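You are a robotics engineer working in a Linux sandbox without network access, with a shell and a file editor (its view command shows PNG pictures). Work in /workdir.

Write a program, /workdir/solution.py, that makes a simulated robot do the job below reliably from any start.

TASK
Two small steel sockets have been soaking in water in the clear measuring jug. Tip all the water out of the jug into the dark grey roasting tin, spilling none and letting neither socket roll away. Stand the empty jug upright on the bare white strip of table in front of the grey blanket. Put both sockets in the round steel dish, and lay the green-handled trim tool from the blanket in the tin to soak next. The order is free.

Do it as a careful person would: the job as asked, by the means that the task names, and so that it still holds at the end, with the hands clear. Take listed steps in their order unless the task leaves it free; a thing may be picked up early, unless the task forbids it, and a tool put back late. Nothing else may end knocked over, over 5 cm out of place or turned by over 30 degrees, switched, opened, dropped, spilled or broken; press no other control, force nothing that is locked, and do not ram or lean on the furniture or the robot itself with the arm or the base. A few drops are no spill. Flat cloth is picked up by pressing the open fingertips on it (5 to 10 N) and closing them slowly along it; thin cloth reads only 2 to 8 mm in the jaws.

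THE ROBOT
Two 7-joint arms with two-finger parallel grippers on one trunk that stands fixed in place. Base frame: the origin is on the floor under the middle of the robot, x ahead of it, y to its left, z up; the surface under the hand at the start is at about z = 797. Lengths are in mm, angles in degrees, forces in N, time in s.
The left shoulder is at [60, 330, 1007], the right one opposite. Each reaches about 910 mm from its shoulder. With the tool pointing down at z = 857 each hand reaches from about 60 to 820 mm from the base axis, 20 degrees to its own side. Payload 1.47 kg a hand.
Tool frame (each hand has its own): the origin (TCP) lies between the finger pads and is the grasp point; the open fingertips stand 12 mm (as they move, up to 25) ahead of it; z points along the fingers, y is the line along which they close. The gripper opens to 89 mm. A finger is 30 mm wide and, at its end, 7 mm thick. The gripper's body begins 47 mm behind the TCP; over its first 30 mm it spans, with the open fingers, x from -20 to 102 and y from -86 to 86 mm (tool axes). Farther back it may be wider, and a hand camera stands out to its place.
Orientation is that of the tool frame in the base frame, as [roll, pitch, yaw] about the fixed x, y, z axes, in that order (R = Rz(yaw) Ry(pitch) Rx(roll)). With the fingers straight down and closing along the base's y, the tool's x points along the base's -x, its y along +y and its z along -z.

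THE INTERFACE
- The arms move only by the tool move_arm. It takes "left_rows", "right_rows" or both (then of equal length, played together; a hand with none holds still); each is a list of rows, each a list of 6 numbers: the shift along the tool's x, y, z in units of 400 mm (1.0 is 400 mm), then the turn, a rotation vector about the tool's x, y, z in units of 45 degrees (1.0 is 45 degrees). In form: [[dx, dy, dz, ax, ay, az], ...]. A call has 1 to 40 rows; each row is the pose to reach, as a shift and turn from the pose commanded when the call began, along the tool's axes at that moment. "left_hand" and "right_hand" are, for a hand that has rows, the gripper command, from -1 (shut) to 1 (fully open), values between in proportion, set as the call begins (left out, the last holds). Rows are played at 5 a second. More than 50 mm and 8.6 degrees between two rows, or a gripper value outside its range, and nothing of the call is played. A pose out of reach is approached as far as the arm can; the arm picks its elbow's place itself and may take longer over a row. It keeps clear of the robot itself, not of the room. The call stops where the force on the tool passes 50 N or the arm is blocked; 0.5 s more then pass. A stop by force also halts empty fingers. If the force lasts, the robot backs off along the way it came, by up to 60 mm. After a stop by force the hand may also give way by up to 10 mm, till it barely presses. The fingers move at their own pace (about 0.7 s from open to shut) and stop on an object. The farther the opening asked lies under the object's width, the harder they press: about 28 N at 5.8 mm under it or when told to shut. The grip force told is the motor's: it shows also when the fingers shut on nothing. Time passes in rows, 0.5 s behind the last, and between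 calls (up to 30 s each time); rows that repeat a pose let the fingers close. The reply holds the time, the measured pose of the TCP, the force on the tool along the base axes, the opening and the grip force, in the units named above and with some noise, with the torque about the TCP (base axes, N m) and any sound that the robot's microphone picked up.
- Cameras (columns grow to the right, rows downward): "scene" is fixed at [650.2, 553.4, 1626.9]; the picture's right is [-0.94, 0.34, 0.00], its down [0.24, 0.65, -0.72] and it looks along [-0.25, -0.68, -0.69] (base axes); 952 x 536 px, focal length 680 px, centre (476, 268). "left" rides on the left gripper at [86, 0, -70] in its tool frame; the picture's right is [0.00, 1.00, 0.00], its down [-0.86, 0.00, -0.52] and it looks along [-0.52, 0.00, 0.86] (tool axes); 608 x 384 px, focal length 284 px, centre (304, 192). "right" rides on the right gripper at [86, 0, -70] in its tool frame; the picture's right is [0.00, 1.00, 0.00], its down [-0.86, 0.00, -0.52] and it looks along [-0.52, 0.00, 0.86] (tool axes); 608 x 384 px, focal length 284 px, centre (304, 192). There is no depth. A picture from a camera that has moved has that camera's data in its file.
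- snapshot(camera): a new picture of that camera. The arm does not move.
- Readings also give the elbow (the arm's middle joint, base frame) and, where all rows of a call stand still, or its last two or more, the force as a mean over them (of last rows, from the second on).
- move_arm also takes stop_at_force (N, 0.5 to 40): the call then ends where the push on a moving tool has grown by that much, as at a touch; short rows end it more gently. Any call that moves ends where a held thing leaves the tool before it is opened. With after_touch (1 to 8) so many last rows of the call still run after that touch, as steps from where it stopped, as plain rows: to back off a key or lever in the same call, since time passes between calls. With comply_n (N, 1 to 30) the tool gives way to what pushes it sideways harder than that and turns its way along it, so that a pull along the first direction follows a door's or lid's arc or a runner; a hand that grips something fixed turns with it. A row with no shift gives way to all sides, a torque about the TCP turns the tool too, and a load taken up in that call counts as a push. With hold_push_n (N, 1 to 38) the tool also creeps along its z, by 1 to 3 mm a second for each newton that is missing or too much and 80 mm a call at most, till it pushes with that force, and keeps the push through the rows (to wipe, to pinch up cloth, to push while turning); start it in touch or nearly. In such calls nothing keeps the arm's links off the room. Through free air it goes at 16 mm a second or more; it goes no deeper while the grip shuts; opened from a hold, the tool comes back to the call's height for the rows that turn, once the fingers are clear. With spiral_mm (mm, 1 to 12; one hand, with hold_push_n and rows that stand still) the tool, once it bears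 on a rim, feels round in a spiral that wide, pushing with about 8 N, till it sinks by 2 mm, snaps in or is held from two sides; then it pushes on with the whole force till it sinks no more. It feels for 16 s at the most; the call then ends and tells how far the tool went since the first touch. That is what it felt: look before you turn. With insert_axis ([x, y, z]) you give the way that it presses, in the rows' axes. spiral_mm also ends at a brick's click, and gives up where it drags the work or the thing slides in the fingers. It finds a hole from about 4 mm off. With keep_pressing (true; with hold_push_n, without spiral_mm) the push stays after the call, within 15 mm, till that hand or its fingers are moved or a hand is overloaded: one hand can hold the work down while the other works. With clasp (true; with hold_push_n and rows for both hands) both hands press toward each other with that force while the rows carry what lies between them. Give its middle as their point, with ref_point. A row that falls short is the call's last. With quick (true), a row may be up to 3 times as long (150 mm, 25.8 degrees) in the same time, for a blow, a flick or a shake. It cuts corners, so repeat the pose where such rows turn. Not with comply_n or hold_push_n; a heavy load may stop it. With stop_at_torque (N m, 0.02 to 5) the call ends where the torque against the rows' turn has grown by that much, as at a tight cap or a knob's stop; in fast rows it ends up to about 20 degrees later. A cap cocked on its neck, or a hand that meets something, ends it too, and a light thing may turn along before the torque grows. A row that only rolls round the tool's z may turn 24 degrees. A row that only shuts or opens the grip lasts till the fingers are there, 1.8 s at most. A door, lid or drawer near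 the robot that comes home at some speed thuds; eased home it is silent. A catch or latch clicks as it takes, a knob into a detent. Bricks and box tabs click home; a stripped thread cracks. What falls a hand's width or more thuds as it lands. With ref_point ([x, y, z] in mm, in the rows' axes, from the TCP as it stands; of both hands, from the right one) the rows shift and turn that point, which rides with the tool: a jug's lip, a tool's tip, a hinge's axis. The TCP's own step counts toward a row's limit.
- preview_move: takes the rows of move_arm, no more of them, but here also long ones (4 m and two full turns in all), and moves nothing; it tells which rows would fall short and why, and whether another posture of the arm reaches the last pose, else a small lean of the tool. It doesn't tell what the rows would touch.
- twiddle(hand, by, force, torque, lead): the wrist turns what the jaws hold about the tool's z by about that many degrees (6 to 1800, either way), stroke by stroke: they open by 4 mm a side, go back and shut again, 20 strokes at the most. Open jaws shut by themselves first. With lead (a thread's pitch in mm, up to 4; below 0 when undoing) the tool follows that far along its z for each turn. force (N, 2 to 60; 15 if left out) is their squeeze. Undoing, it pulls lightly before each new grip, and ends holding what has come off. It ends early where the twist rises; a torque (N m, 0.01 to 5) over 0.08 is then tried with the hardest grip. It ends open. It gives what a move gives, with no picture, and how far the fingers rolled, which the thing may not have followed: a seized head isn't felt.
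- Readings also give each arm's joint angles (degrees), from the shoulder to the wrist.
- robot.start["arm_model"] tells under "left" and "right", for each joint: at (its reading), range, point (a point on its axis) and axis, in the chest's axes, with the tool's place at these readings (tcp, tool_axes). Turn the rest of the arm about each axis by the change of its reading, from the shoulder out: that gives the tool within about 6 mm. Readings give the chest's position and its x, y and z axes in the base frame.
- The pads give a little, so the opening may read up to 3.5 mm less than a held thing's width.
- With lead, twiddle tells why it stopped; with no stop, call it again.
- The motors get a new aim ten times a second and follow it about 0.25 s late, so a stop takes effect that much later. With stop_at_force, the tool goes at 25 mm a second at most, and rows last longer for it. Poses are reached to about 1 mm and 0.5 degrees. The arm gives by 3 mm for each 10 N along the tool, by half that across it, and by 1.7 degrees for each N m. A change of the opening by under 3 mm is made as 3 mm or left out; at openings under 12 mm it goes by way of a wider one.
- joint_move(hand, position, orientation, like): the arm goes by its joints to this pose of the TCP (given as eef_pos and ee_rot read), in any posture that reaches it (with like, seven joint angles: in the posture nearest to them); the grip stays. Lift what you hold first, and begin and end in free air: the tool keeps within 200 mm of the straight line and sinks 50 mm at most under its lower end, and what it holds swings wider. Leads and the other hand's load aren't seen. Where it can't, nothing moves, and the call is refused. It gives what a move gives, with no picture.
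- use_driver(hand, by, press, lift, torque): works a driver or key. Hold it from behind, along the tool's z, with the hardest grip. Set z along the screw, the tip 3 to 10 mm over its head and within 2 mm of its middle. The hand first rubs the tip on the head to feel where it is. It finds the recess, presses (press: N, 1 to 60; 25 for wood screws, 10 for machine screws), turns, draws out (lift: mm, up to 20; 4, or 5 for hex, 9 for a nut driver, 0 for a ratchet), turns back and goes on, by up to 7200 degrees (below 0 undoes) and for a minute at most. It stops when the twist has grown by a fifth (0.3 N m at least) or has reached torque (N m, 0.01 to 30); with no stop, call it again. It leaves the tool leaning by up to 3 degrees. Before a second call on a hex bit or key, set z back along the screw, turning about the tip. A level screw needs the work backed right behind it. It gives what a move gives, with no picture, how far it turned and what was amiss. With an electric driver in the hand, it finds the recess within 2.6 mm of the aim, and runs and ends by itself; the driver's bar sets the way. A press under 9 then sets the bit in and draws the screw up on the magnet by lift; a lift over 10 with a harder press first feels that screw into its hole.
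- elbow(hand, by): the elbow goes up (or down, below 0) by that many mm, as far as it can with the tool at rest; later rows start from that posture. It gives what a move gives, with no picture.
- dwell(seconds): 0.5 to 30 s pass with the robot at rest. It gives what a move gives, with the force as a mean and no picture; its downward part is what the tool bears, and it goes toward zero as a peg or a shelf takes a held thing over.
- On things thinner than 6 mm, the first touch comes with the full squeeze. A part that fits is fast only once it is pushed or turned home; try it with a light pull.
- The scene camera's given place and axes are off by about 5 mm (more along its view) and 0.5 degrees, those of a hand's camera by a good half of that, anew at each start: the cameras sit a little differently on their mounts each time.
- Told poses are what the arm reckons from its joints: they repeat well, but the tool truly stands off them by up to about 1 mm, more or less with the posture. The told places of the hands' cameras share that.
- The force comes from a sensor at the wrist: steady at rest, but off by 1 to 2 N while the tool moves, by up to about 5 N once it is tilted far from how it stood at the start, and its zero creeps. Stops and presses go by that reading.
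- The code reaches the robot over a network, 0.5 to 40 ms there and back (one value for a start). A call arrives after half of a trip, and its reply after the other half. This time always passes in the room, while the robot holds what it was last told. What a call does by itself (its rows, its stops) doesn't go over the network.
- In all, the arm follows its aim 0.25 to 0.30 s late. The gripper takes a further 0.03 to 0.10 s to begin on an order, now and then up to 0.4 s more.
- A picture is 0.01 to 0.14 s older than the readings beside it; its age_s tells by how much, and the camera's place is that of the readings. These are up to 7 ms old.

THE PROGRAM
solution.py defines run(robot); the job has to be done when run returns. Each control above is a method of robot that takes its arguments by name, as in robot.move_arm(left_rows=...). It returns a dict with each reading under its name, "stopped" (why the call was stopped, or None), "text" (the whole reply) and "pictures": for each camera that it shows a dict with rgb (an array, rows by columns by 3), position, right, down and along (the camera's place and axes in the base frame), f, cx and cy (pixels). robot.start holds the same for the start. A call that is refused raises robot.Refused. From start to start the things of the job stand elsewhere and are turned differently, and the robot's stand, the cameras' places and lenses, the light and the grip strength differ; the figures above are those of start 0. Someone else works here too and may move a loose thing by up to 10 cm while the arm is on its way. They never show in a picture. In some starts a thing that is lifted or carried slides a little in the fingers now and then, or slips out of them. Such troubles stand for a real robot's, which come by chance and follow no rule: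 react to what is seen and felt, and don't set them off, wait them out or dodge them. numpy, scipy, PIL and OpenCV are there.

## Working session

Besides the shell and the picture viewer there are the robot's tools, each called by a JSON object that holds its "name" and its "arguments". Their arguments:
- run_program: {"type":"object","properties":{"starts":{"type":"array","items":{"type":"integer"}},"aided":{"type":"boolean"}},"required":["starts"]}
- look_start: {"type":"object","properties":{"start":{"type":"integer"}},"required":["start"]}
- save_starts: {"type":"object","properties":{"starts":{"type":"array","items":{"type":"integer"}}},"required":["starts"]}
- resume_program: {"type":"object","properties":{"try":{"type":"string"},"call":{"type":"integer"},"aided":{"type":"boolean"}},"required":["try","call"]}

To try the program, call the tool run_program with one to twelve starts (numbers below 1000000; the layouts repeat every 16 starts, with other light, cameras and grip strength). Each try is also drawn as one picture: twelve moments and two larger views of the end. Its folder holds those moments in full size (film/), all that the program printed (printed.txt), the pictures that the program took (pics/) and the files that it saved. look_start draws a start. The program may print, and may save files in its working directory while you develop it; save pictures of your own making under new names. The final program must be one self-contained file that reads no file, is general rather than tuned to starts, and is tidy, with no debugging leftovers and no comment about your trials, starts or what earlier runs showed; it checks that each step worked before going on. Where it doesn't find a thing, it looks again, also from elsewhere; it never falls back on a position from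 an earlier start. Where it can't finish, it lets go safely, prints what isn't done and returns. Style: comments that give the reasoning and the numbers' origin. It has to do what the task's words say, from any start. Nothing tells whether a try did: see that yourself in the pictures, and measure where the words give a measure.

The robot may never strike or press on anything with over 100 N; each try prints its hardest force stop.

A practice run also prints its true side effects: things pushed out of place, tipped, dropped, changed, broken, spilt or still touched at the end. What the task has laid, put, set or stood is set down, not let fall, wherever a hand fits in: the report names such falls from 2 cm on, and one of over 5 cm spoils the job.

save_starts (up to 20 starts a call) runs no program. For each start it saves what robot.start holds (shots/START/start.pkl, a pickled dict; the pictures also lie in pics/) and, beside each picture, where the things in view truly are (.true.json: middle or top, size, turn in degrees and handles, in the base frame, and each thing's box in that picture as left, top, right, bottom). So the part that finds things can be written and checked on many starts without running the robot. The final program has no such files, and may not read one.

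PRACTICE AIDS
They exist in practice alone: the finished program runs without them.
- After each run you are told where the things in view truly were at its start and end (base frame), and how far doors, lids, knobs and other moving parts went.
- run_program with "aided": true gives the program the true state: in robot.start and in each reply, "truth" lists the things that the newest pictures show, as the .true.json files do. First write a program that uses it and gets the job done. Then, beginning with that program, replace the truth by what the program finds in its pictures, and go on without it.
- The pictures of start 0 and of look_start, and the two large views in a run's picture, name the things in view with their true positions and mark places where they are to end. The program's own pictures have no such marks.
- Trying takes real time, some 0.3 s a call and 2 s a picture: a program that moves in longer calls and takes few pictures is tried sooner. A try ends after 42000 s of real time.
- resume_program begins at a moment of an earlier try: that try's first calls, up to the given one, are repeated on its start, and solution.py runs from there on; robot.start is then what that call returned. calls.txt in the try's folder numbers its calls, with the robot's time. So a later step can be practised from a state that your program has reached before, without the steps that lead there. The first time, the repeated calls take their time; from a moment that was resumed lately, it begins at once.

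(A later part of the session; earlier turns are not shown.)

{"name": "run_program", "arguments": {"starts": [1025,1073,1041,1121,1169,1153,1057,1105,1233,1137,1281,1297]}}

```text
start 1025: the program ran to its end; ended at 105 s after 40 calls; force stops 0; side effects: jug is still touched; picture: runs/024_start1025/film.png
truly, at the start (base frame, mm): measuring jug middle [400.0, 155.0, 869.0], turned -90.0 degrees; roasting tin middle [352.0, -292.0, 822.0], turned -81.0 degrees; bare table strip top [325.0, -250.0, 797.0], turned -90.0 degrees; 17 mm socket middle [420.0, 150.0, 815.0], turned -90.0 degrees; steel parts dish middle [590.0, -20.0, 821.0], turned -90.0 degrees; trim clip tool middle [636.0, -202.0, 813.0], turned -90.0 degrees
truly, at the end (base frame, mm): measuring jug middle [349.0, -508.0, 1019.0], turned -91.0 degrees; roasting tin middle [352.0, -292.0, 822.0], turned -81.0 degrees; bare table strip top [325.0, -250.0, 797.0], turned -90.0 degrees; 17 mm socket middle [353.0, -255.0, 811.0], turned 174.0 degrees; steel parts dish middle [590.0, -20.0, 821.0], turned -90.0 degrees; 19 mm socket middle [321.0, -252.0, 812.0], turned -167.0 degrees; trim clip tool middle [636.0, -202.0, 813.0], turned -90.0 degrees; near left captive bolt middle [592.0, -477.0, 847.0], slid to -0.0 (shut 0.0, open 10.0); rail bolt middle [620.0, -598.0, 853.0], turned -90.0 degrees; port gasket middle [631.0, -538.0, 869.0], turned -90.0 degrees; port gasket middle [647.0, -643.0, 869.0], turned -90.0 degrees; rail bolt middle [635.0, -705.0, 853.0], turned -90.0 degrees; sponge middle [560.0, 430.0, 813.0]; port gasket middle [684.0, -488.0, 869.0], turned -90.0 degrees; port gasket middle [700.0, -593.0, 869.0], turned -90.0 degrees; intake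 manifold middle [673.0, -628.0, 835.0], turned -90.0 degrees
truly, parts that move: lockout tail cap turns from 0 (shut) to 90 (open) degrees: 0 at the start, 0 to 0 on the way, 0 at the end; near left captive bolt slides from 0 (shut) to 10 (open) mm: -0 at the start, -0 to -0 on the way, -0 at the end; flashlight button slides from 0 (shut) to 2 (open) mm: -0 at the start, -0 to -0 on the way, -0 at the end; pliers handle turns from 0 (shut) to 22 (open) degrees: -0 at the start, -0 to -0 on the way, -0 at the end; near second captive bolt slides from 0 (shut) to 10 (open) mm: -0 at the start, -0 to -0 on the way, -0 at the end; near third captive bolt slides from 0 (shut) to 10 (open) mm: -0 at the start, -0 to -0 on the way, -0 at the end; swivel drive turns from -10 (shut) to 115 (open) degrees: 0 at the start, 0 to 0 on the way, 0 at the end; far left captive bolt slides from 0 (shut) to 10 (open) mm: -0 at the start, -0 to -0 on the way, -0 at the end
VARIANT old FULL 3.8
LEFT 1.5

start 1073: the program ran to its end; ended at 106 s after 40 calls; force stops 0; side effects: jug is still touched; picture: runs/024_start1073/film.png
truly, at the start (base frame, mm): measuring jug middle [400.0, 155.0, 869.0], turned -90.0 degrees; roasting tin middle [352.0, -292.0, 822.0], turned -81.0 degrees; bare table strip top [325.0, -250.0, 797.0], turned -90.0 degrees; 17 mm socket middle [420.0, 150.0, 815.0], turned -90.0 degrees; steel parts dish middle [590.0, -20.0, 821.0], turned -90.0 degrees; trim clip tool middle [636.0, -202.0, 813.0], turned -90.0 degrees
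truly, at the end (base frame, mm): measuring jug middle [347.0, -505.0, 1016.0], turned -93.0 degrees; roasting tin middle [352.0, -292.0, 822.0], turned -81.0 degrees; bare table strip top [325.0, -250.0, 797.0], turned -90.0 degrees; 17 mm socket middle [352.0, -243.0, 815.0], turned 143.0 degrees; steel parts dish middle [590.0, -20.0, 821.0], turned -90.0 degrees; 19 mm socket middle [326.0, -250.0, 812.0], turned 24.0 degrees; trim clip tool middle [636.0, -202.0, 813.0], turned -90.0 degrees; near second captive bolt middle [583.0, -618.0, 842.0], slid to -0.0 (shut 0.0, open 10.0); near left captive bolt middle [592.0, -477.0, 847.0], slid to -0.0 (shut 0.0, open 10.0); rail bolt middle [620.0, -598.0, 853.0], turned -90.0 degrees; port gasket middle [631.0, -538.0, 869.0], turned -90.0 degrees; port gasket middle [647.0, -643.0, 869.0], turned -90.0 degrees; port gasket middle [684.0, -488.0, 869.0], turned -90.0 degrees; sponge middle [560.0, 430.0, 813.0]; port gasket middle [700.0, -593.0, 869.0], turned -90.0 degrees; intake manifold middle [673.0, -628.0, 835.0], turned -90.0 degrees
truly, parts that move: lockout tail cap turns from 0 (shut) to 90 (open) degrees: 0 at the start, 0 to 0 on the way, 0 at the end; near left captive bolt slides from 0 (shut) to 10 (open) mm: -0 at the start, -0 to -0 on the way, -0 at the end; flashlight button slides from 0 (shut) to 2 (open) mm: -0 at the start, -0 to -0 on the way, -0 at the end; pliers handle turns from 0 (shut) to 22 (open) degrees: -0 at the start, -0 to -0 on the way, -0 at the end; swivel drive turns from -10 (shut) to 115 (open) degrees: 0 at the start, 0 to 0 on the way, 0 at the end; near second captive bolt slides from 0 (shut) to 10 (open) mm: -0 at the start, -0 to -0 on the way, -0 at the end;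 near third captive bolt slides from 0 (shut) to 10 (open) mm: -0 at the start, -0 to -0 on the way, -0 at the end; far left captive bolt slides from 0 (shut) to 10 (open) mm: -0 at the start, -0 to -0 on the way, -0 at the end
VARIANT old FULL 3.6
LEFT 1.9

start 1041: the program ran to its end; ended at 108 s after 42 calls; force stops 0; side effects: jug is still touched; picture: runs/024_start1041/film.png
truly, at the start (base frame, mm): measuring jug middle [400.0, 155.0, 869.0], turned -90.0 degrees; roasting tin middle [352.0, -292.0, 822.0], turned -81.0 degrees; bare table strip top [325.0, -250.0, 797.0], turned -90.0 degrees; 17 mm socket middle [420.0, 150.0, 815.0], turned -90.0 degrees; steel parts dish middle [590.0, -20.0, 821.0], turned -90.0 degrees; trim clip tool middle [636.0, -202.0, 813.0], turned -90.0 degrees
truly, at the end (base frame, mm): measuring jug middle [353.0, -509.0, 1019.0], turned -89.0 degrees; roasting tin middle [352.0, -292.0, 822.0], turned -81.0 degrees; bare table strip top [325.0, -250.0, 797.0], turned -90.0 degrees; 17 mm socket middle [379.0, -241.0, 811.0], turned -26.0 degrees; steel parts dish middle [590.0, -20.0, 821.0], turned -90.0 degrees; 19 mm socket middle [345.0, -250.0, 812.0], turned -8.0 degrees; trim clip tool middle [636.0, -202.0, 813.0], turned -90.0 degrees; near left captive bolt middle [592.0, -477.0, 847.0], slid to -0.0 (shut 0.0, open 10.0); port gasket middle [631.0, -538.0, 869.0], turned -90.0 degrees; port gasket middle [647.0, -643.0, 869.0], turned -90.0 degrees; port gasket middle [684.0, -488.0, 869.0], turned -90.0 degrees; sponge middle [560.0, 430.0, 813.0]; port gasket middle [700.0, -593.0, 869.0], turned -90.0 degrees; intake manifold middle [673.0, -628.0, 835.0], turned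 -90.0 degrees; port gasket middle [662.0, -745.0, 869.0], turned -90.0 degrees; oil-stained paper wad middle [652.0, -743.0, 832.0]
truly, parts that move: lockout tail cap turns from 0 (shut) to 90 (open) degrees: 0 at the start, 0 to 0 on the way, 0 at the end; near left captive bolt slides from 0 (shut) to 10 (open) mm: -0 at the start, -0 to -0 on the way, -0 at the end; flashlight button slides from 0 (shut) to 2 (open) mm: -0 at the start, -0 to -0 on the way, -0 at the end; pliers handle turns from 0 (shut) to 22 (open) degrees: -0 at the start, -0 to -0 on the way, -0 at the end; swivel drive turns from -10 (shut) to 115 (open) degrees: 0 at the start, 0 to 0 on the way, 0 at the end; near second captive bolt slides from 0 (shut) to 10 (open) mm: -0 at the start, -0 to -0 on the way, -0 at the end; near third captive bolt slides from 0 (shut) to 10 (open) mm: -0 at the start, -0 to -0 on the way, -0 at the end; far left captive bolt slides from 0 (shut) to 10 (open) mm: -0 at the start, -0 to -0 on the way, -0 at the end
VARIANT 0.5 FULL 3.0
LEFT 1.5

start 1121: the program ran to its end; ended at 107 s after 43 calls; force stops 0; side effects: jug is still touched; picture: runs/024_start1121/film.png
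truly, at the start (base frame, mm): measuring jug middle [400.0, 155.0, 869.0], turned -90.0 degrees; roasting tin middle [352.0, -292.0, 822.0], turned -81.0 degrees; bare table strip top [325.0, -250.0, 797.0], turned -90.0 degrees; 17 mm socket middle [420.0, 150.0, 815.0], turned -90.0 degrees; steel parts dish middle [590.0, -20.0, 821.0], turned -90.0 degrees; trim clip tool middle [636.0, -202.0, 813.0], turned -90.0 degrees
truly, at the end (base frame, mm): measuring jug middle [354.0, -507.0, 1018.0], turned -89.0 degrees; roasting tin middle [352.0, -292.0, 822.0], turned -81.0 degrees; bare table strip top [325.0, -250.0, 797.0], turned -90.0 degrees; 17 mm socket middle [362.0, -246.0, 811.0], turned 156.0 degrees; steel parts dish middle [590.0, -20.0, 821.0], turned -90.0 degrees; 19 mm socket middle [339.0, -233.0, 815.0], turned 110.0 degrees; trim clip tool middle [636.0, -202.0, 813.0], turned -90.0 degrees; near left captive bolt middle [592.0, -477.0, 847.0], slid to -0.0 (shut 0.0, open 10.0); rail bolt middle [620.0, -598.0, 853.0], turned -90.0 degrees; port gasket middle [631.0, -538.0, 869.0], turned -90.0 degrees; port gasket middle [647.0, -643.0, 869.0], turned -90.0 degrees; rail bolt middle [635.0, -705.0, 853.0], turned -90.0 degrees; port gasket middle [684.0, -488.0, 869.0], turned -90.0 degrees; sponge middle [560.0, 430.0, 813.0]; port gasket middle [700.0, -593.0, 869.0], turned -90.0 degrees; intake manifold middle [673.0, -628.0, 835.0], turned -90.0 degrees
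truly, parts that move: lockout tail cap turns from 0 (shut) to 90 (open) degrees: 0 at the start, 0 to 0 on the way, 0 at the end; near left captive bolt slides from 0 (shut) to 10 (open) mm: -0 at the start, -0 to -0 on the way, -0 at the end; flashlight button slides from 0 (shut) to 2 (open) mm: -0 at the start, -0 to -0 on the way, -0 at the end; pliers handle turns from 0 (shut) to 22 (open) degrees: -0 at the start, -0 to -0 on the way, -0 at the end; near second captive bolt slides from 0 (shut) to 10 (open) mm: -0 at the start, -0 to -0 on the way, -0 at the end; near third captive bolt slides from 0 (shut) to 10 (open) mm: -0 at the start, -0 to -0 on the way, -0 at the end; swivel drive turns from -10 (shut) to 115 (open) degrees: 0 at the start, 0 to 0 on the way, 0 at the end; far left captive bolt slides from 0 (shut) to 10 (open) mm: -0 at the start, -0 to -0 on the way, -0 at the end
VARIANT 0.5 FULL 3.7
LEFT 2.0

start 1169: the program ran to its end; ended at 105 s after 41 calls; force stops 0; side effects: jug is still touched; picture: runs/024_start1169/film.png
truly, at the start (base frame, mm): measuring jug middle [400.0, 155.0, 869.0], turned -90.0 degrees; roasting tin middle [352.0, -292.0, 822.0], turned -81.0 degrees; bare table strip top [325.0, -250.0, 797.0], turned -90.0 degrees; 17 mm socket middle [420.0, 150.0, 815.0], turned -90.0 degrees; steel parts dish middle [590.0, -20.0, 821.0], turned -90.0 degrees; trim clip tool middle [636.0, -202.0, 813.0], turned -90.0 degrees
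truly, at the end (base frame, mm): measuring jug middle [353.0, -507.0, 1019.0], turned -88.0 degrees; roasting tin middle [352.0, -292.0, 822.0], turned -81.0 degrees; bare table strip top [325.0, -250.0, 797.0], turned -90.0 degrees; 17 mm socket middle [375.0, -251.0, 811.0], turned -35.0 degrees; steel parts dish middle [590.0, -20.0, 821.0], turned -90.0 degrees; 19 mm socket middle [334.0, -255.0, 812.0], turned -157.0 degrees; trim clip tool middle [636.0, -202.0, 813.0], turned -90.0 degrees; near left captive bolt middle [592.0, -477.0, 847.0], slid to -0.0 (shut 0.0, open 10.0); port gasket middle [631.0, -538.0, 869.0], turned -90.0 degrees; port gasket middle [647.0, -643.0, 869.0], turned -90.0 degrees; rail bolt middle [635.0, -705.0, 853.0], turned -90.0 degrees; port gasket middle [684.0, -488.0, 869.0], turned -90.0 degrees; sponge middle [560.0, 430.0, 813.0]; port gasket middle [700.0, -593.0, 869.0], turned -90.0 degrees; intake manifold middle [673.0, -628.0, 835.0], turned -90.0 degrees; port gasket middle [662.0, -745.0, 869.0], turned -90.0 degrees
truly, parts that move: lockout tail cap turns from 0 (shut) to 90 (open) degrees: 0 at the start, 0 to 0 on the way, 0 at the end; near left captive bolt slides from 0 (shut) to 10 (open) mm: -0 at the start, -0 to -0 on the way, -0 at the end; flashlight button slides from 0 (shut) to 2 (open) mm: -0 at the start, -0 to -0 on the way, -0 at the end; pliers handle turns from 0 (shut) to 22 (open) degrees: -0 at the start, -0 to -0 on the way, -0 at the end; swivel drive turns from -10 (shut) to 115 (open) degrees: 0 at the start, 0 to 0 on the way, 0 at the end; near second captive bolt slides from 0 (shut) to 10 (open) mm: -0 at the start, -0 to -0 on the way, -0 at the end; near third captive bolt slides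 from 0 (shut) to 10 (open) mm: -0 at the start, -0 to -0 on the way, -0 at the end; far left captive bolt slides from 0 (shut) to 10 (open) mm: -0 at the start, -0 to -0 on the way, -0 at the end
VARIANT 0.5 FULL 3.5
LEFT 1.4

start 1153: the program ran to its end; ended at 105 s after 43 calls; force stops 0; side effects: jug is still touched; picture: runs/024_start1153/film.png
truly, at the start (base frame, mm): measuring jug middle [400.0, 155.0, 869.0], turned -90.0 degrees; roasting tin middle [352.0, -292.0, 822.0], turned -81.0 degrees; bare table strip top [325.0, -250.0, 797.0], turned -90.0 degrees; 17 mm socket middle [420.0, 150.0, 815.0], turned -90.0 degrees; steel parts dish middle [590.0, -20.0, 821.0], turned -90.0 degrees; trim clip tool middle [636.0, -202.0, 813.0], turned -90.0 degrees; flashlight middle [656.0, -148.0, 817.0], turned -58.0 degrees
truly, at the end (base frame, mm): measuring jug middle [351.0, -506.0, 1011.0], turned -86.0 degrees; roasting tin middle [352.0, -292.0, 822.0], turned -81.0 degrees; bare table strip top [325.0, -250.0, 797.0], turned -90.0 degrees; 17 mm socket middle [382.0, -212.0, 811.0], turned 136.0 degrees; steel parts dish middle [590.0, -20.0, 821.0], turned -90.0 degrees; 19 mm socket middle [354.0, -245.0, 812.0], turned 54.0 degrees; trim clip tool middle [636.0, -202.0, 813.0], turned -90.0 degrees; near left captive bolt middle [592.0, -477.0, 847.0], slid to -0.0 (shut 0.0, open 10.0); port gasket middle [631.0, -538.0, 869.0], turned -90.0 degrees; port gasket middle [647.0, -643.0, 869.0], turned -90.0 degrees; rail bolt middle [635.0, -705.0, 853.0], turned -90.0 degrees; port gasket middle [684.0, -488.0, 869.0], turned -90.0 degrees; sponge middle [560.0, 430.0, 813.0]; port gasket middle [700.0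, -593.0, 869.0], turned -90.0 degrees; intake manifold middle [673.0, -628.0, 835.0], turned -90.0 degrees; port gasket middle [662.0, -745.0, 869.0], turned -90.0 degrees
truly, parts that move: lockout tail cap turns from 0 (shut) to 90 (open) degrees: 0 at the start, 0 to 0 on the way, 0 at the end; near left captive bolt slides from 0 (shut) to 10 (open) mm: -0 at the start, -0 to -0 on the way, -0 at the end; flashlight button slides from 0 (shut) to 2 (open) mm: -0 at the start, -0 to -0 on the way, -0 at the end; pliers handle turns from 0 (shut) to 22 (open) degrees: -0 at the start, -0 to -0 on the way, -0 at the end; near second captive bolt slides from 0 (shut) to 10 (open) mm: -0 at the start, -0 to -0 on the way, -0 at the end; near third captive bolt slides from 0 (shut) to 10 (open) mm: -0 at the start, -0 to -0 on the way, -0 at the end; swivel drive turns from -10 (shut) to 115 (open) degrees: 0 at the start, 0 to 0 on the way, 0 at the end; far left captive bolt slides from 0 (shut) to 10 (open) mm: -0 at the start, -0 to -0 on the way, -0 at the end
VARIANT 0.5 FULL 3.3
LEFT 1.7

start 1057: the program ran to its end; ended at 95 s after 40 calls; force stops 0; side effects: jug is still touched; picture: runs/024_start1057/film.png
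truly, at the start (base frame, mm): measuring jug middle [400.0, 155.0, 869.0], turned -90.0 degrees; roasting tin middle [352.0, -292.0, 822.0], turned -81.0 degrees; bare table strip top [325.0, -250.0, 797.0], turned -90.0 degrees; 17 mm socket middle [420.0, 150.0, 815.0], turned -90.0 degrees; steel parts dish middle [590.0, -20.0, 821.0], turned -90.0 degrees; trim clip tool middle [636.0, -202.0, 813.0], turned -90.0 degrees
truly, at the end (base frame, mm): measuring jug middle [356.0, -508.0, 1011.0], turned -85.0 degrees; roasting tin middle [352.0, -292.0, 822.0], turned -81.0 degrees; bare table strip top [325.0, -250.0, 797.0], turned -90.0 degrees; 17 mm socket middle [367.0, -211.0, 811.0], turned -135.0 degrees; steel parts dish middle [590.0, -20.0, 821.0], turned -90.0 degrees; 19 mm socket middle [344.0, -254.0, 812.0], turned -100.0 degrees; trim clip tool middle [636.0, -202.0, 813.0], turned -90.0 degrees; port gasket middle [631.0, -538.0, 869.0], turned -90.0 degrees; port gasket middle [647.0, -643.0, 869.0], turned -90.0 degrees; rail bolt middle [635.0, -705.0, 853.0], turned -90.0 degrees; port gasket middle [684.0, -488.0, 869.0], turned -90.0 degrees; sponge middle [560.0, 430.0, 813.0]; port gasket middle [700.0, -593.0, 869.0], turned -90.0 degrees; intake manifold middle [673.0, -628.0, 835.0], turned -90.0 degrees; port gasket middle [662.0, -745.0, 869.0], turned -90.0 degrees; oil-stained paper wad middle [652.0, -743.0, 832.0]
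truly, parts that move: lockout tail cap turns from 0 (shut) to 90 (open) degrees: 0 at the start, 0 to 0 on the way, 0 at the end; flashlight button slides from 0 (shut) to 2 (open) mm: -0 at the start, -0 to -0 on the way, -0 at the end; pliers handle turns from 0 (shut) to 22 (open) degrees: -0 at the start, -0 to -0 on the way, -0 at the end; swivel drive turns from -10 (shut) to 115 (open) degrees: 0 at the start, 0 to 0 on the way, 0 at the end; near second captive bolt slides from 0 (shut) to 10 (open) mm: -0 at the start, -0 to -0 on the way, -0 at the end; near third captive bolt slides from 0 (shut) to 10 (open) mm: -0 at the start, -0 to -0 on the way, -0 at the end; near left captive bolt slides from 0 (shut) to 10 (open) mm: -0 at the start, -0 to -0 on the way, -0 at the end; far left captive bolt slides from 0 (shut) to 10 (open) mm: -0 at the start, -0 to -0 on the way, -0 at the end
VARIANT 1.2 FULL 3.5
LEFT 1.8

start 1105: the program ran to its end; ended at 99 s after 41 calls; force stops 0; side effects: jug is still touched; picture: runs/024_start1105/film.png
truly, at the start (base frame, mm): measuring jug middle [400.0, 155.0, 869.0], turned -90.0 degrees; roasting tin middle [352.0, -292.0, 822.0], turned -81.0 degrees; bare table strip top [325.0, -250.0, 797.0], turned -90.0 degrees; 17 mm socket middle [420.0, 150.0, 815.0], turned -90.0 degrees; steel parts dish middle [590.0, -20.0, 821.0], turned -90.0 degrees; trim clip tool middle [636.0, -202.0, 813.0], turned -90.0 degrees
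truly, at the end (base frame, mm): measuring jug middle [352.0, -507.0, 1019.0], turned -91.0 degrees; roasting tin middle [352.0, -292.0, 822.0], turned -81.0 degrees; bare table strip top [325.0, -250.0, 797.0], turned -90.0 degrees; 17 mm socket middle [336.0, -258.0, 811.0], turned 140.0 degrees; steel parts dish middle [590.0, -20.0, 821.0], turned -90.0 degrees; 19 mm socket middle [309.0, -239.0, 812.0], turned 125.0 degrees; trim clip tool middle [636.0, -202.0, 813.0], turned -90.0 degrees; near left captive bolt middle [592.0, -477.0, 847.0], slid to -0.0 (shut 0.0, open 10.0); port gasket middle [631.0, -538.0, 869.0], turned -90.0 degrees; port gasket middle [647.0, -643.0, 869.0], turned -90.0 degrees; port gasket middle [684.0, -488.0, 869.0], turned -90.0 degrees; sponge middle [560.0, 430.0, 813.0]; port gasket middle [700.0, -593.0, 869.0], turned -90.0 degrees; intake manifold middle [673.0, -628.0, 835.0], turned -90.0 degrees; port gasket middle [662.0, -745.0, 869.0], turned -90.0 degrees; oil-stained paper wad middle [652.0, -743.0, 832.0]
truly, parts that move: lockout tail cap turns from 0 (shut) to 90 (open) degrees: 0 at the start, 0 to 0 on the way, 0 at the end; near left captive bolt slides from 0 (shut) to 10 (open) mm: -0 at the start, -0 to -0 on the way, -0 at the end; flashlight button slides from 0 (shut) to 2 (open) mm: -0 at the start, -0 to -0 on the way, -0 at the end; pliers handle turns from 0 (shut) to 22 (open) degrees: -0 at the start, -0 to -0 on the way, -0 at the end; near second captive bolt slides from 0 (shut) to 10 (open) mm: -0 at the start, -0 to -0 on the way, -0 at the end; near third captive bolt slides from 0 (shut) to 10 (open) mm: -0 at the start, -0 to -0 on the way, -0 at the end; swivel drive turns from -10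 (shut) to 115 (open) degrees: 0 at the start, 0 to 0 on the way, 0 at the end; far left captive bolt slides from 0 (shut) to 10 (open) mm: -0 at the start, -0 to -0 on the way, -0 at the end
VARIANT 1.2 FULL 3.4
LEFT 1.5

start 1233: the program ran to its end; ended at 99 s after 41 calls; force stops 0; side effects: jug is still touched; picture: runs/024_start1233/film.png
truly, at the start (base frame, mm): measuring jug middle [400.0, 155.0, 869.0], turned -90.0 degrees; roasting tin middle [352.0, -292.0, 822.0], turned -81.0 degrees; bare table strip top [325.0, -250.0, 797.0], turned -90.0 degrees; 17 mm socket middle [420.0, 150.0, 815.0], turned -90.0 degrees; steel parts dish middle [590.0, -20.0, 821.0], turned -90.0 degrees; trim clip tool middle [636.0, -202.0, 813.0], turned -90.0 degrees; flashlight middle [656.0, -148.0, 817.0], turned -58.0 degrees
truly, at the end (base frame, mm): measuring jug middle [349.0, -506.0, 1015.0], turned -94.0 degrees; roasting tin middle [352.0, -292.0, 822.0], turned -81.0 degrees; bare table strip top [325.0, -250.0, 797.0], turned -90.0 degrees; 17 mm socket middle [312.0, -246.0, 811.0], turned 175.0 degrees; steel parts dish middle [590.0, -20.0, 821.0], turned -90.0 degrees; 19 mm socket middle [342.0, -236.0, 812.0], turned -162.0 degrees; trim clip tool middle [636.0, -202.0, 813.0], turned -90.0 degrees; near left captive bolt middle [592.0, -477.0, 847.0], slid to -0.0 (shut 0.0, open 10.0); rail bolt middle [620.0, -598.0, 853.0], turned -90.0 degrees; port gasket middle [631.0, -538.0, 869.0], turned -90.0 degrees; port gasket middle [647.0, -643.0, 869.0], turned -90.0 degrees; rail bolt middle [635.0, -705.0, 853.0], turned -90.0 degrees; port gasket middle [684.0, -488.0, 869.0], turned -90.0 degrees;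 sponge middle [560.0, 430.0, 813.0]; port gasket middle [700.0, -593.0, 869.0], turned -90.0 degrees; intake manifold middle [673.0, -628.0, 835.0], turned -90.0 degrees
truly, parts that move: lockout tail cap turns from 0 (shut) to 90 (open) degrees: 0 at the start, 0 to 0 on the way, 0 at the end; near left captive bolt slides from 0 (shut) to 10 (open) mm: -0 at the start, -0 to -0 on the way, -0 at the end; flashlight button slides from 0 (shut) to 2 (open) mm: -0 at the start, -0 to -0 on the way, -0 at the end; pliers handle turns from 0 (shut) to 22 (open) degrees: -0 at the start, -0 to -0 on the way, -0 at the end; swivel drive turns from -10 (shut) to 115 (open) degrees: 0 at the start, 0 to 0 on the way, 0 at the end; near second captive bolt slides from 0 (shut) to 10 (open) mm: -0 at the start, -0 to -0 on the way, -0 at the end; near third captive bolt slides from 0 (shut) to 10 (open) mm: -0 at the start, -0 to -0 on the way, -0 at the end; far left captive bolt slides from 0 (shut) to 10 (open) mm: -0 at the start, -0 to -0 on the way, -0 at the end
VARIANT 1.2 FULL 3.5
LEFT 1.5

start 1137: the program ran to its end; ended at 96 s after 41 calls; force stops 0; side effects: jug is still touched; picture: runs/024_start1137/film.png
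truly, at the start (base frame, mm): measuring jug middle [400.0, 155.0, 869.0], turned -90.0 degrees; roasting tin middle [352.0, -292.0, 822.0], turned -81.0 degrees; bare table strip top [325.0, -250.0, 797.0], turned -90.0 degrees; 17 mm socket middle [420.0, 150.0, 815.0], turned -90.0 degrees; steel parts dish middle [590.0, -20.0, 821.0], turned -90.0 degrees; trim clip tool middle [636.0, -202.0, 813.0], turned -90.0 degrees
truly, at the end (base frame, mm): measuring jug middle [353.0, -505.0, 1021.0], turned -88.0 degrees; roasting tin middle [352.0, -292.0, 822.0], turned -81.0 degrees; bare table strip top [325.0, -250.0, 797.0], turned -90.0 degrees; 17 mm socket middle [358.0, -245.0, 811.0], turned 114.0 degrees; steel parts dish middle [590.0, -20.0, 821.0], turned -90.0 degrees; 19 mm socket middle [334.0, -237.0, 812.0], turned -10.0 degrees; trim clip tool middle [636.0, -202.0, 813.0], turned -90.0 degrees; near left captive bolt middle [592.0, -477.0, 847.0], slid to -0.0 (shut 0.0, open 10.0); port gasket middle [631.0, -538.0, 869.0], turned -90.0 degrees; port gasket middle [647.0, -643.0, 869.0], turned -90.0 degrees; rail bolt middle [635.0, -705.0, 853.0], turned -90.0 degrees; port gasket middle [684.0, -488.0, 869.0], turned -90.0 degrees; sponge middle [560.0, 430.0, 813.0]; port gasket middle [700.0, -593.0, 869.0], turned -90.0 degrees; intake manifold middle [673.0, -628.0, 835.0], turned -90.0 degrees; universal joint middle [655.0, -422.0, 807.0], turned 57.0 degrees
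truly, parts that move: lockout tail cap turns from 0 (shut) to 90 (open) degrees: 0 at the start, 0 to 0 on the way, 0 at the end; near left captive bolt slides from 0 (shut) to 10 (open) mm: -0 at the start, -0 to -0 on the way, -0 at the end; flashlight button slides from 0 (shut) to 2 (open) mm: -0 at the start, -0 to -0 on the way, -0 at the end; pliers handle turns from 0 (shut) to 22 (open) degrees: -0 at the start, -0 to -0 on the way, -0 at the end; near second captive bolt slides from 0 (shut) to 10 (open) mm: -0 at the start, -0 to -0 on the way, -0 at the end; near third captive bolt slides from 0 (shut) to 10 (open) mm: -0 at the start, -0 to -0 on the way, -0 at the end; swivel drive turns from -10 (shut) to 115 (open) degrees: 0 at the start, 0 to 0 on the way, 0 at the end; far left captive bolt slides from 0 (shut) to 10 (open) mm: -0 at the start, -0 to -0 on the way, -0 at the end
VARIANT 2.4 FULL 3.3
LEFT 1.7

start 1281: the program ran to its end; ended at 94 s after 42 calls; force stops 0; side effects: jug is still touched; picture: runs/024_start1281/film.png
truly, at the start (base frame, mm): measuring jug middle [400.0, 155.0, 869.0], turned -90.0 degrees; roasting tin middle [352.0, -292.0, 822.0], turned -81.0 degrees; bare table strip top [325.0, -250.0, 797.0], turned -90.0 degrees; 17 mm socket middle [420.0, 150.0, 815.0], turned -90.0 degrees; steel parts dish middle [590.0, -20.0, 821.0], turned -90.0 degrees; trim clip tool middle [636.0, -202.0, 813.0], turned -90.0 degrees; near left captive bolt middle [592.0, -477.0, 847.0], slid to -0.0 (shut 0.0, open 10.0); flashlight middle [656.0, -148.0, 817.0], turned -58.0 degrees; hose pliers middle [672.0, -348.0, 805.0], turned -90.0 degrees; pliers handle middle [661.0, -366.0, 805.0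], turned to -0.0 degrees (shut 0.0, open 22.0); universal joint middle [655.0, -422.0, 807.0], turned 57.0 degrees; star-drive screw middle [692.0, -279.0, 806.0], turned -163.0 degrees
truly, at the end (base frame, mm): measuring jug middle [351.0, -506.0, 1012.0], turned -85.0 degrees; roasting tin middle [352.0, -292.0, 822.0], turned -81.0 degrees; bare table strip top [325.0, -250.0, 797.0], turned -90.0 degrees; 17 mm socket middle [357.0, -282.0, 811.0], turned 4.0 degrees; steel parts dish middle [590.0, -20.0, 821.0], turned -90.0 degrees; 19 mm socket middle [323.0, -230.0, 812.0], turned -49.0 degrees; trim clip tool middle [636.0, -202.0, 813.0], turned -90.0 degrees; near left captive bolt middle [592.0, -477.0, 847.0], slid to -0.0 (shut 0.0, open 10.0); rail bolt middle [620.0, -598.0, 853.0], turned -90.0 degrees; port gasket middle [631.0, -538.0, 869.0], turned -90.0 degrees; port gasket middle [647.0, -643.0, 869.0], turned -90.0 degrees; rail bolt middle [635.0, -705.0, 853.0], turned -90.0 degrees; sponge middle [560.0, 430.0, 813.0]; port gasket middle [684.0, -488.0, 869.0], turned -90.0 degrees; port gasket middle [700.0, -593.0, 869.0], turned -90.0 degrees; intake manifold middle [673.0, -628.0, 835.0], turned -90.0 degrees
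truly, parts that move: near left captive bolt slides from 0 (shut) to 10 (open) mm: -0 at the start, -0 to -0 on the way, -0 at the end; pliers handle turns from 0 (shut) to 22 (open) degrees: -0 at the start, -0 to -0 on the way, -0 at the end; lockout tail cap turns from 0 (shut) to 90 (open) degrees: 0 at the start, 0 to 0 on the way, 0 at the end; flashlight button slides from 0 (shut) to 2 (open) mm: -0 at the start, -0 to -0 on the way, -0 at the end; near second captive bolt slides from 0 (shut) to 10 (open) mm: -0 at the start, -0 to -0 on the way, -0 at the end; near third captive bolt slides from 0 (shut) to 10 (open) mm: -0 at the start, -0 to -0 on the way, -0 at the end; swivel drive turns from -10 (shut) to 115 (open) degrees: 0 at the start, 0 to 0 on the way, 0 at the end; far left captive bolt slides from 0 (shut) to 10 (open) mm: -0 at the start, -0 to -0 on the way, -0 at the end
VARIANT 2.4 FULL 3.1
LEFT 1.4

start 1297: the program ran to its end; ended at 93 s after 40 calls; force stops 0; side effects: jug is still touched; picture: runs/024_start1297/film.png
truly, at the start (base frame, mm): measuring jug middle [400.0, 155.0, 869.0], turned -90.0 degrees; roasting tin middle [352.0, -292.0, 822.0], turned -81.0 degrees; bare table strip top [325.0, -250.0, 797.0], turned -90.0 degrees; 17 mm socket middle [420.0, 150.0, 815.0], turned -90.0 degrees; steel parts dish middle [590.0, -20.0, 821.0], turned -90.0 degrees; trim clip tool middle [636.0, -202.0, 813.0], turned -90.0 degrees
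truly, at the end (base frame, mm): measuring jug middle [349.0, -505.0, 1010.0], turned -95.0 degrees; roasting tin middle [352.0, -292.0, 822.0], turned -81.0 degrees; bare table strip top [325.0, -250.0, 797.0], turned -90.0 degrees; 17 mm socket middle [350.0, -262.0, 811.0], turned -68.0 degrees; steel parts dish middle [590.0, -20.0, 821.0], turned -90.0 degrees; 19 mm socket middle [292.0, -227.0, 812.0], turned 30.0 degrees; trim clip tool middle [636.0, -202.0, 813.0], turned -90.0 degrees; near left captive bolt middle [592.0, -477.0, 847.0], slid to -0.0 (shut 0.0, open 10.0); port gasket middle [631.0, -538.0, 869.0], turned -90.0 degrees; port gasket middle [647.0, -642.0, 869.0], turned -90.0 degrees; rail bolt middle [635.0, -705.0, 853.0], turned -90.0 degrees; port gasket middle [684.0, -488.0, 869.0], turned -90.0 degrees; sponge middle [560.0, 430.0, 813.0]; port gasket middle [700.0, -593.0, 869.0], turned -90.0 degrees; intake manifold middle [673.0, -628.0, 835.0], turned -90.0 degrees; port gasket middle [662.0, -745.0, 869.0], turned -90.0 degrees
truly, parts that move: lockout tail cap turns from 0 (shut) to 90 (open) degrees: 0 at the start, 0 to 0 on the way, 0 at the end; near left captive bolt slides from 0 (shut) to 10 (open) mm: -0 at the start, -0 to -0 on the way, -0 at the end; flashlight button slides from 0 (shut) to 2 (open) mm: -0 at the start, -0 to -0 on the way, -0 at the end; pliers handle turns from 0 (shut) to 22 (open) degrees: -0 at the start, -0 to -0 on the way, -0 at the end; near second captive bolt slides from 0 (shut) to 10 (open) mm: -0 at the start, -0 to -0 on the way, -0 at the end; near third captive bolt slides from 0 (shut) to 10 (open) mm: -0 at the start, -0 to -0 on the way, -0 at the end; swivel drive turns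 from -10 (shut) to 115 (open) degrees: 0 at the start, 0 to 0 on the way, 0 at the end; far left captive bolt slides from 0 (shut) to 10 (open) mm: -0 at the start, -0 to -0 on the way, -0 at the end
VARIANT 2.4 FULL 3.1
LEFT 1.7
```

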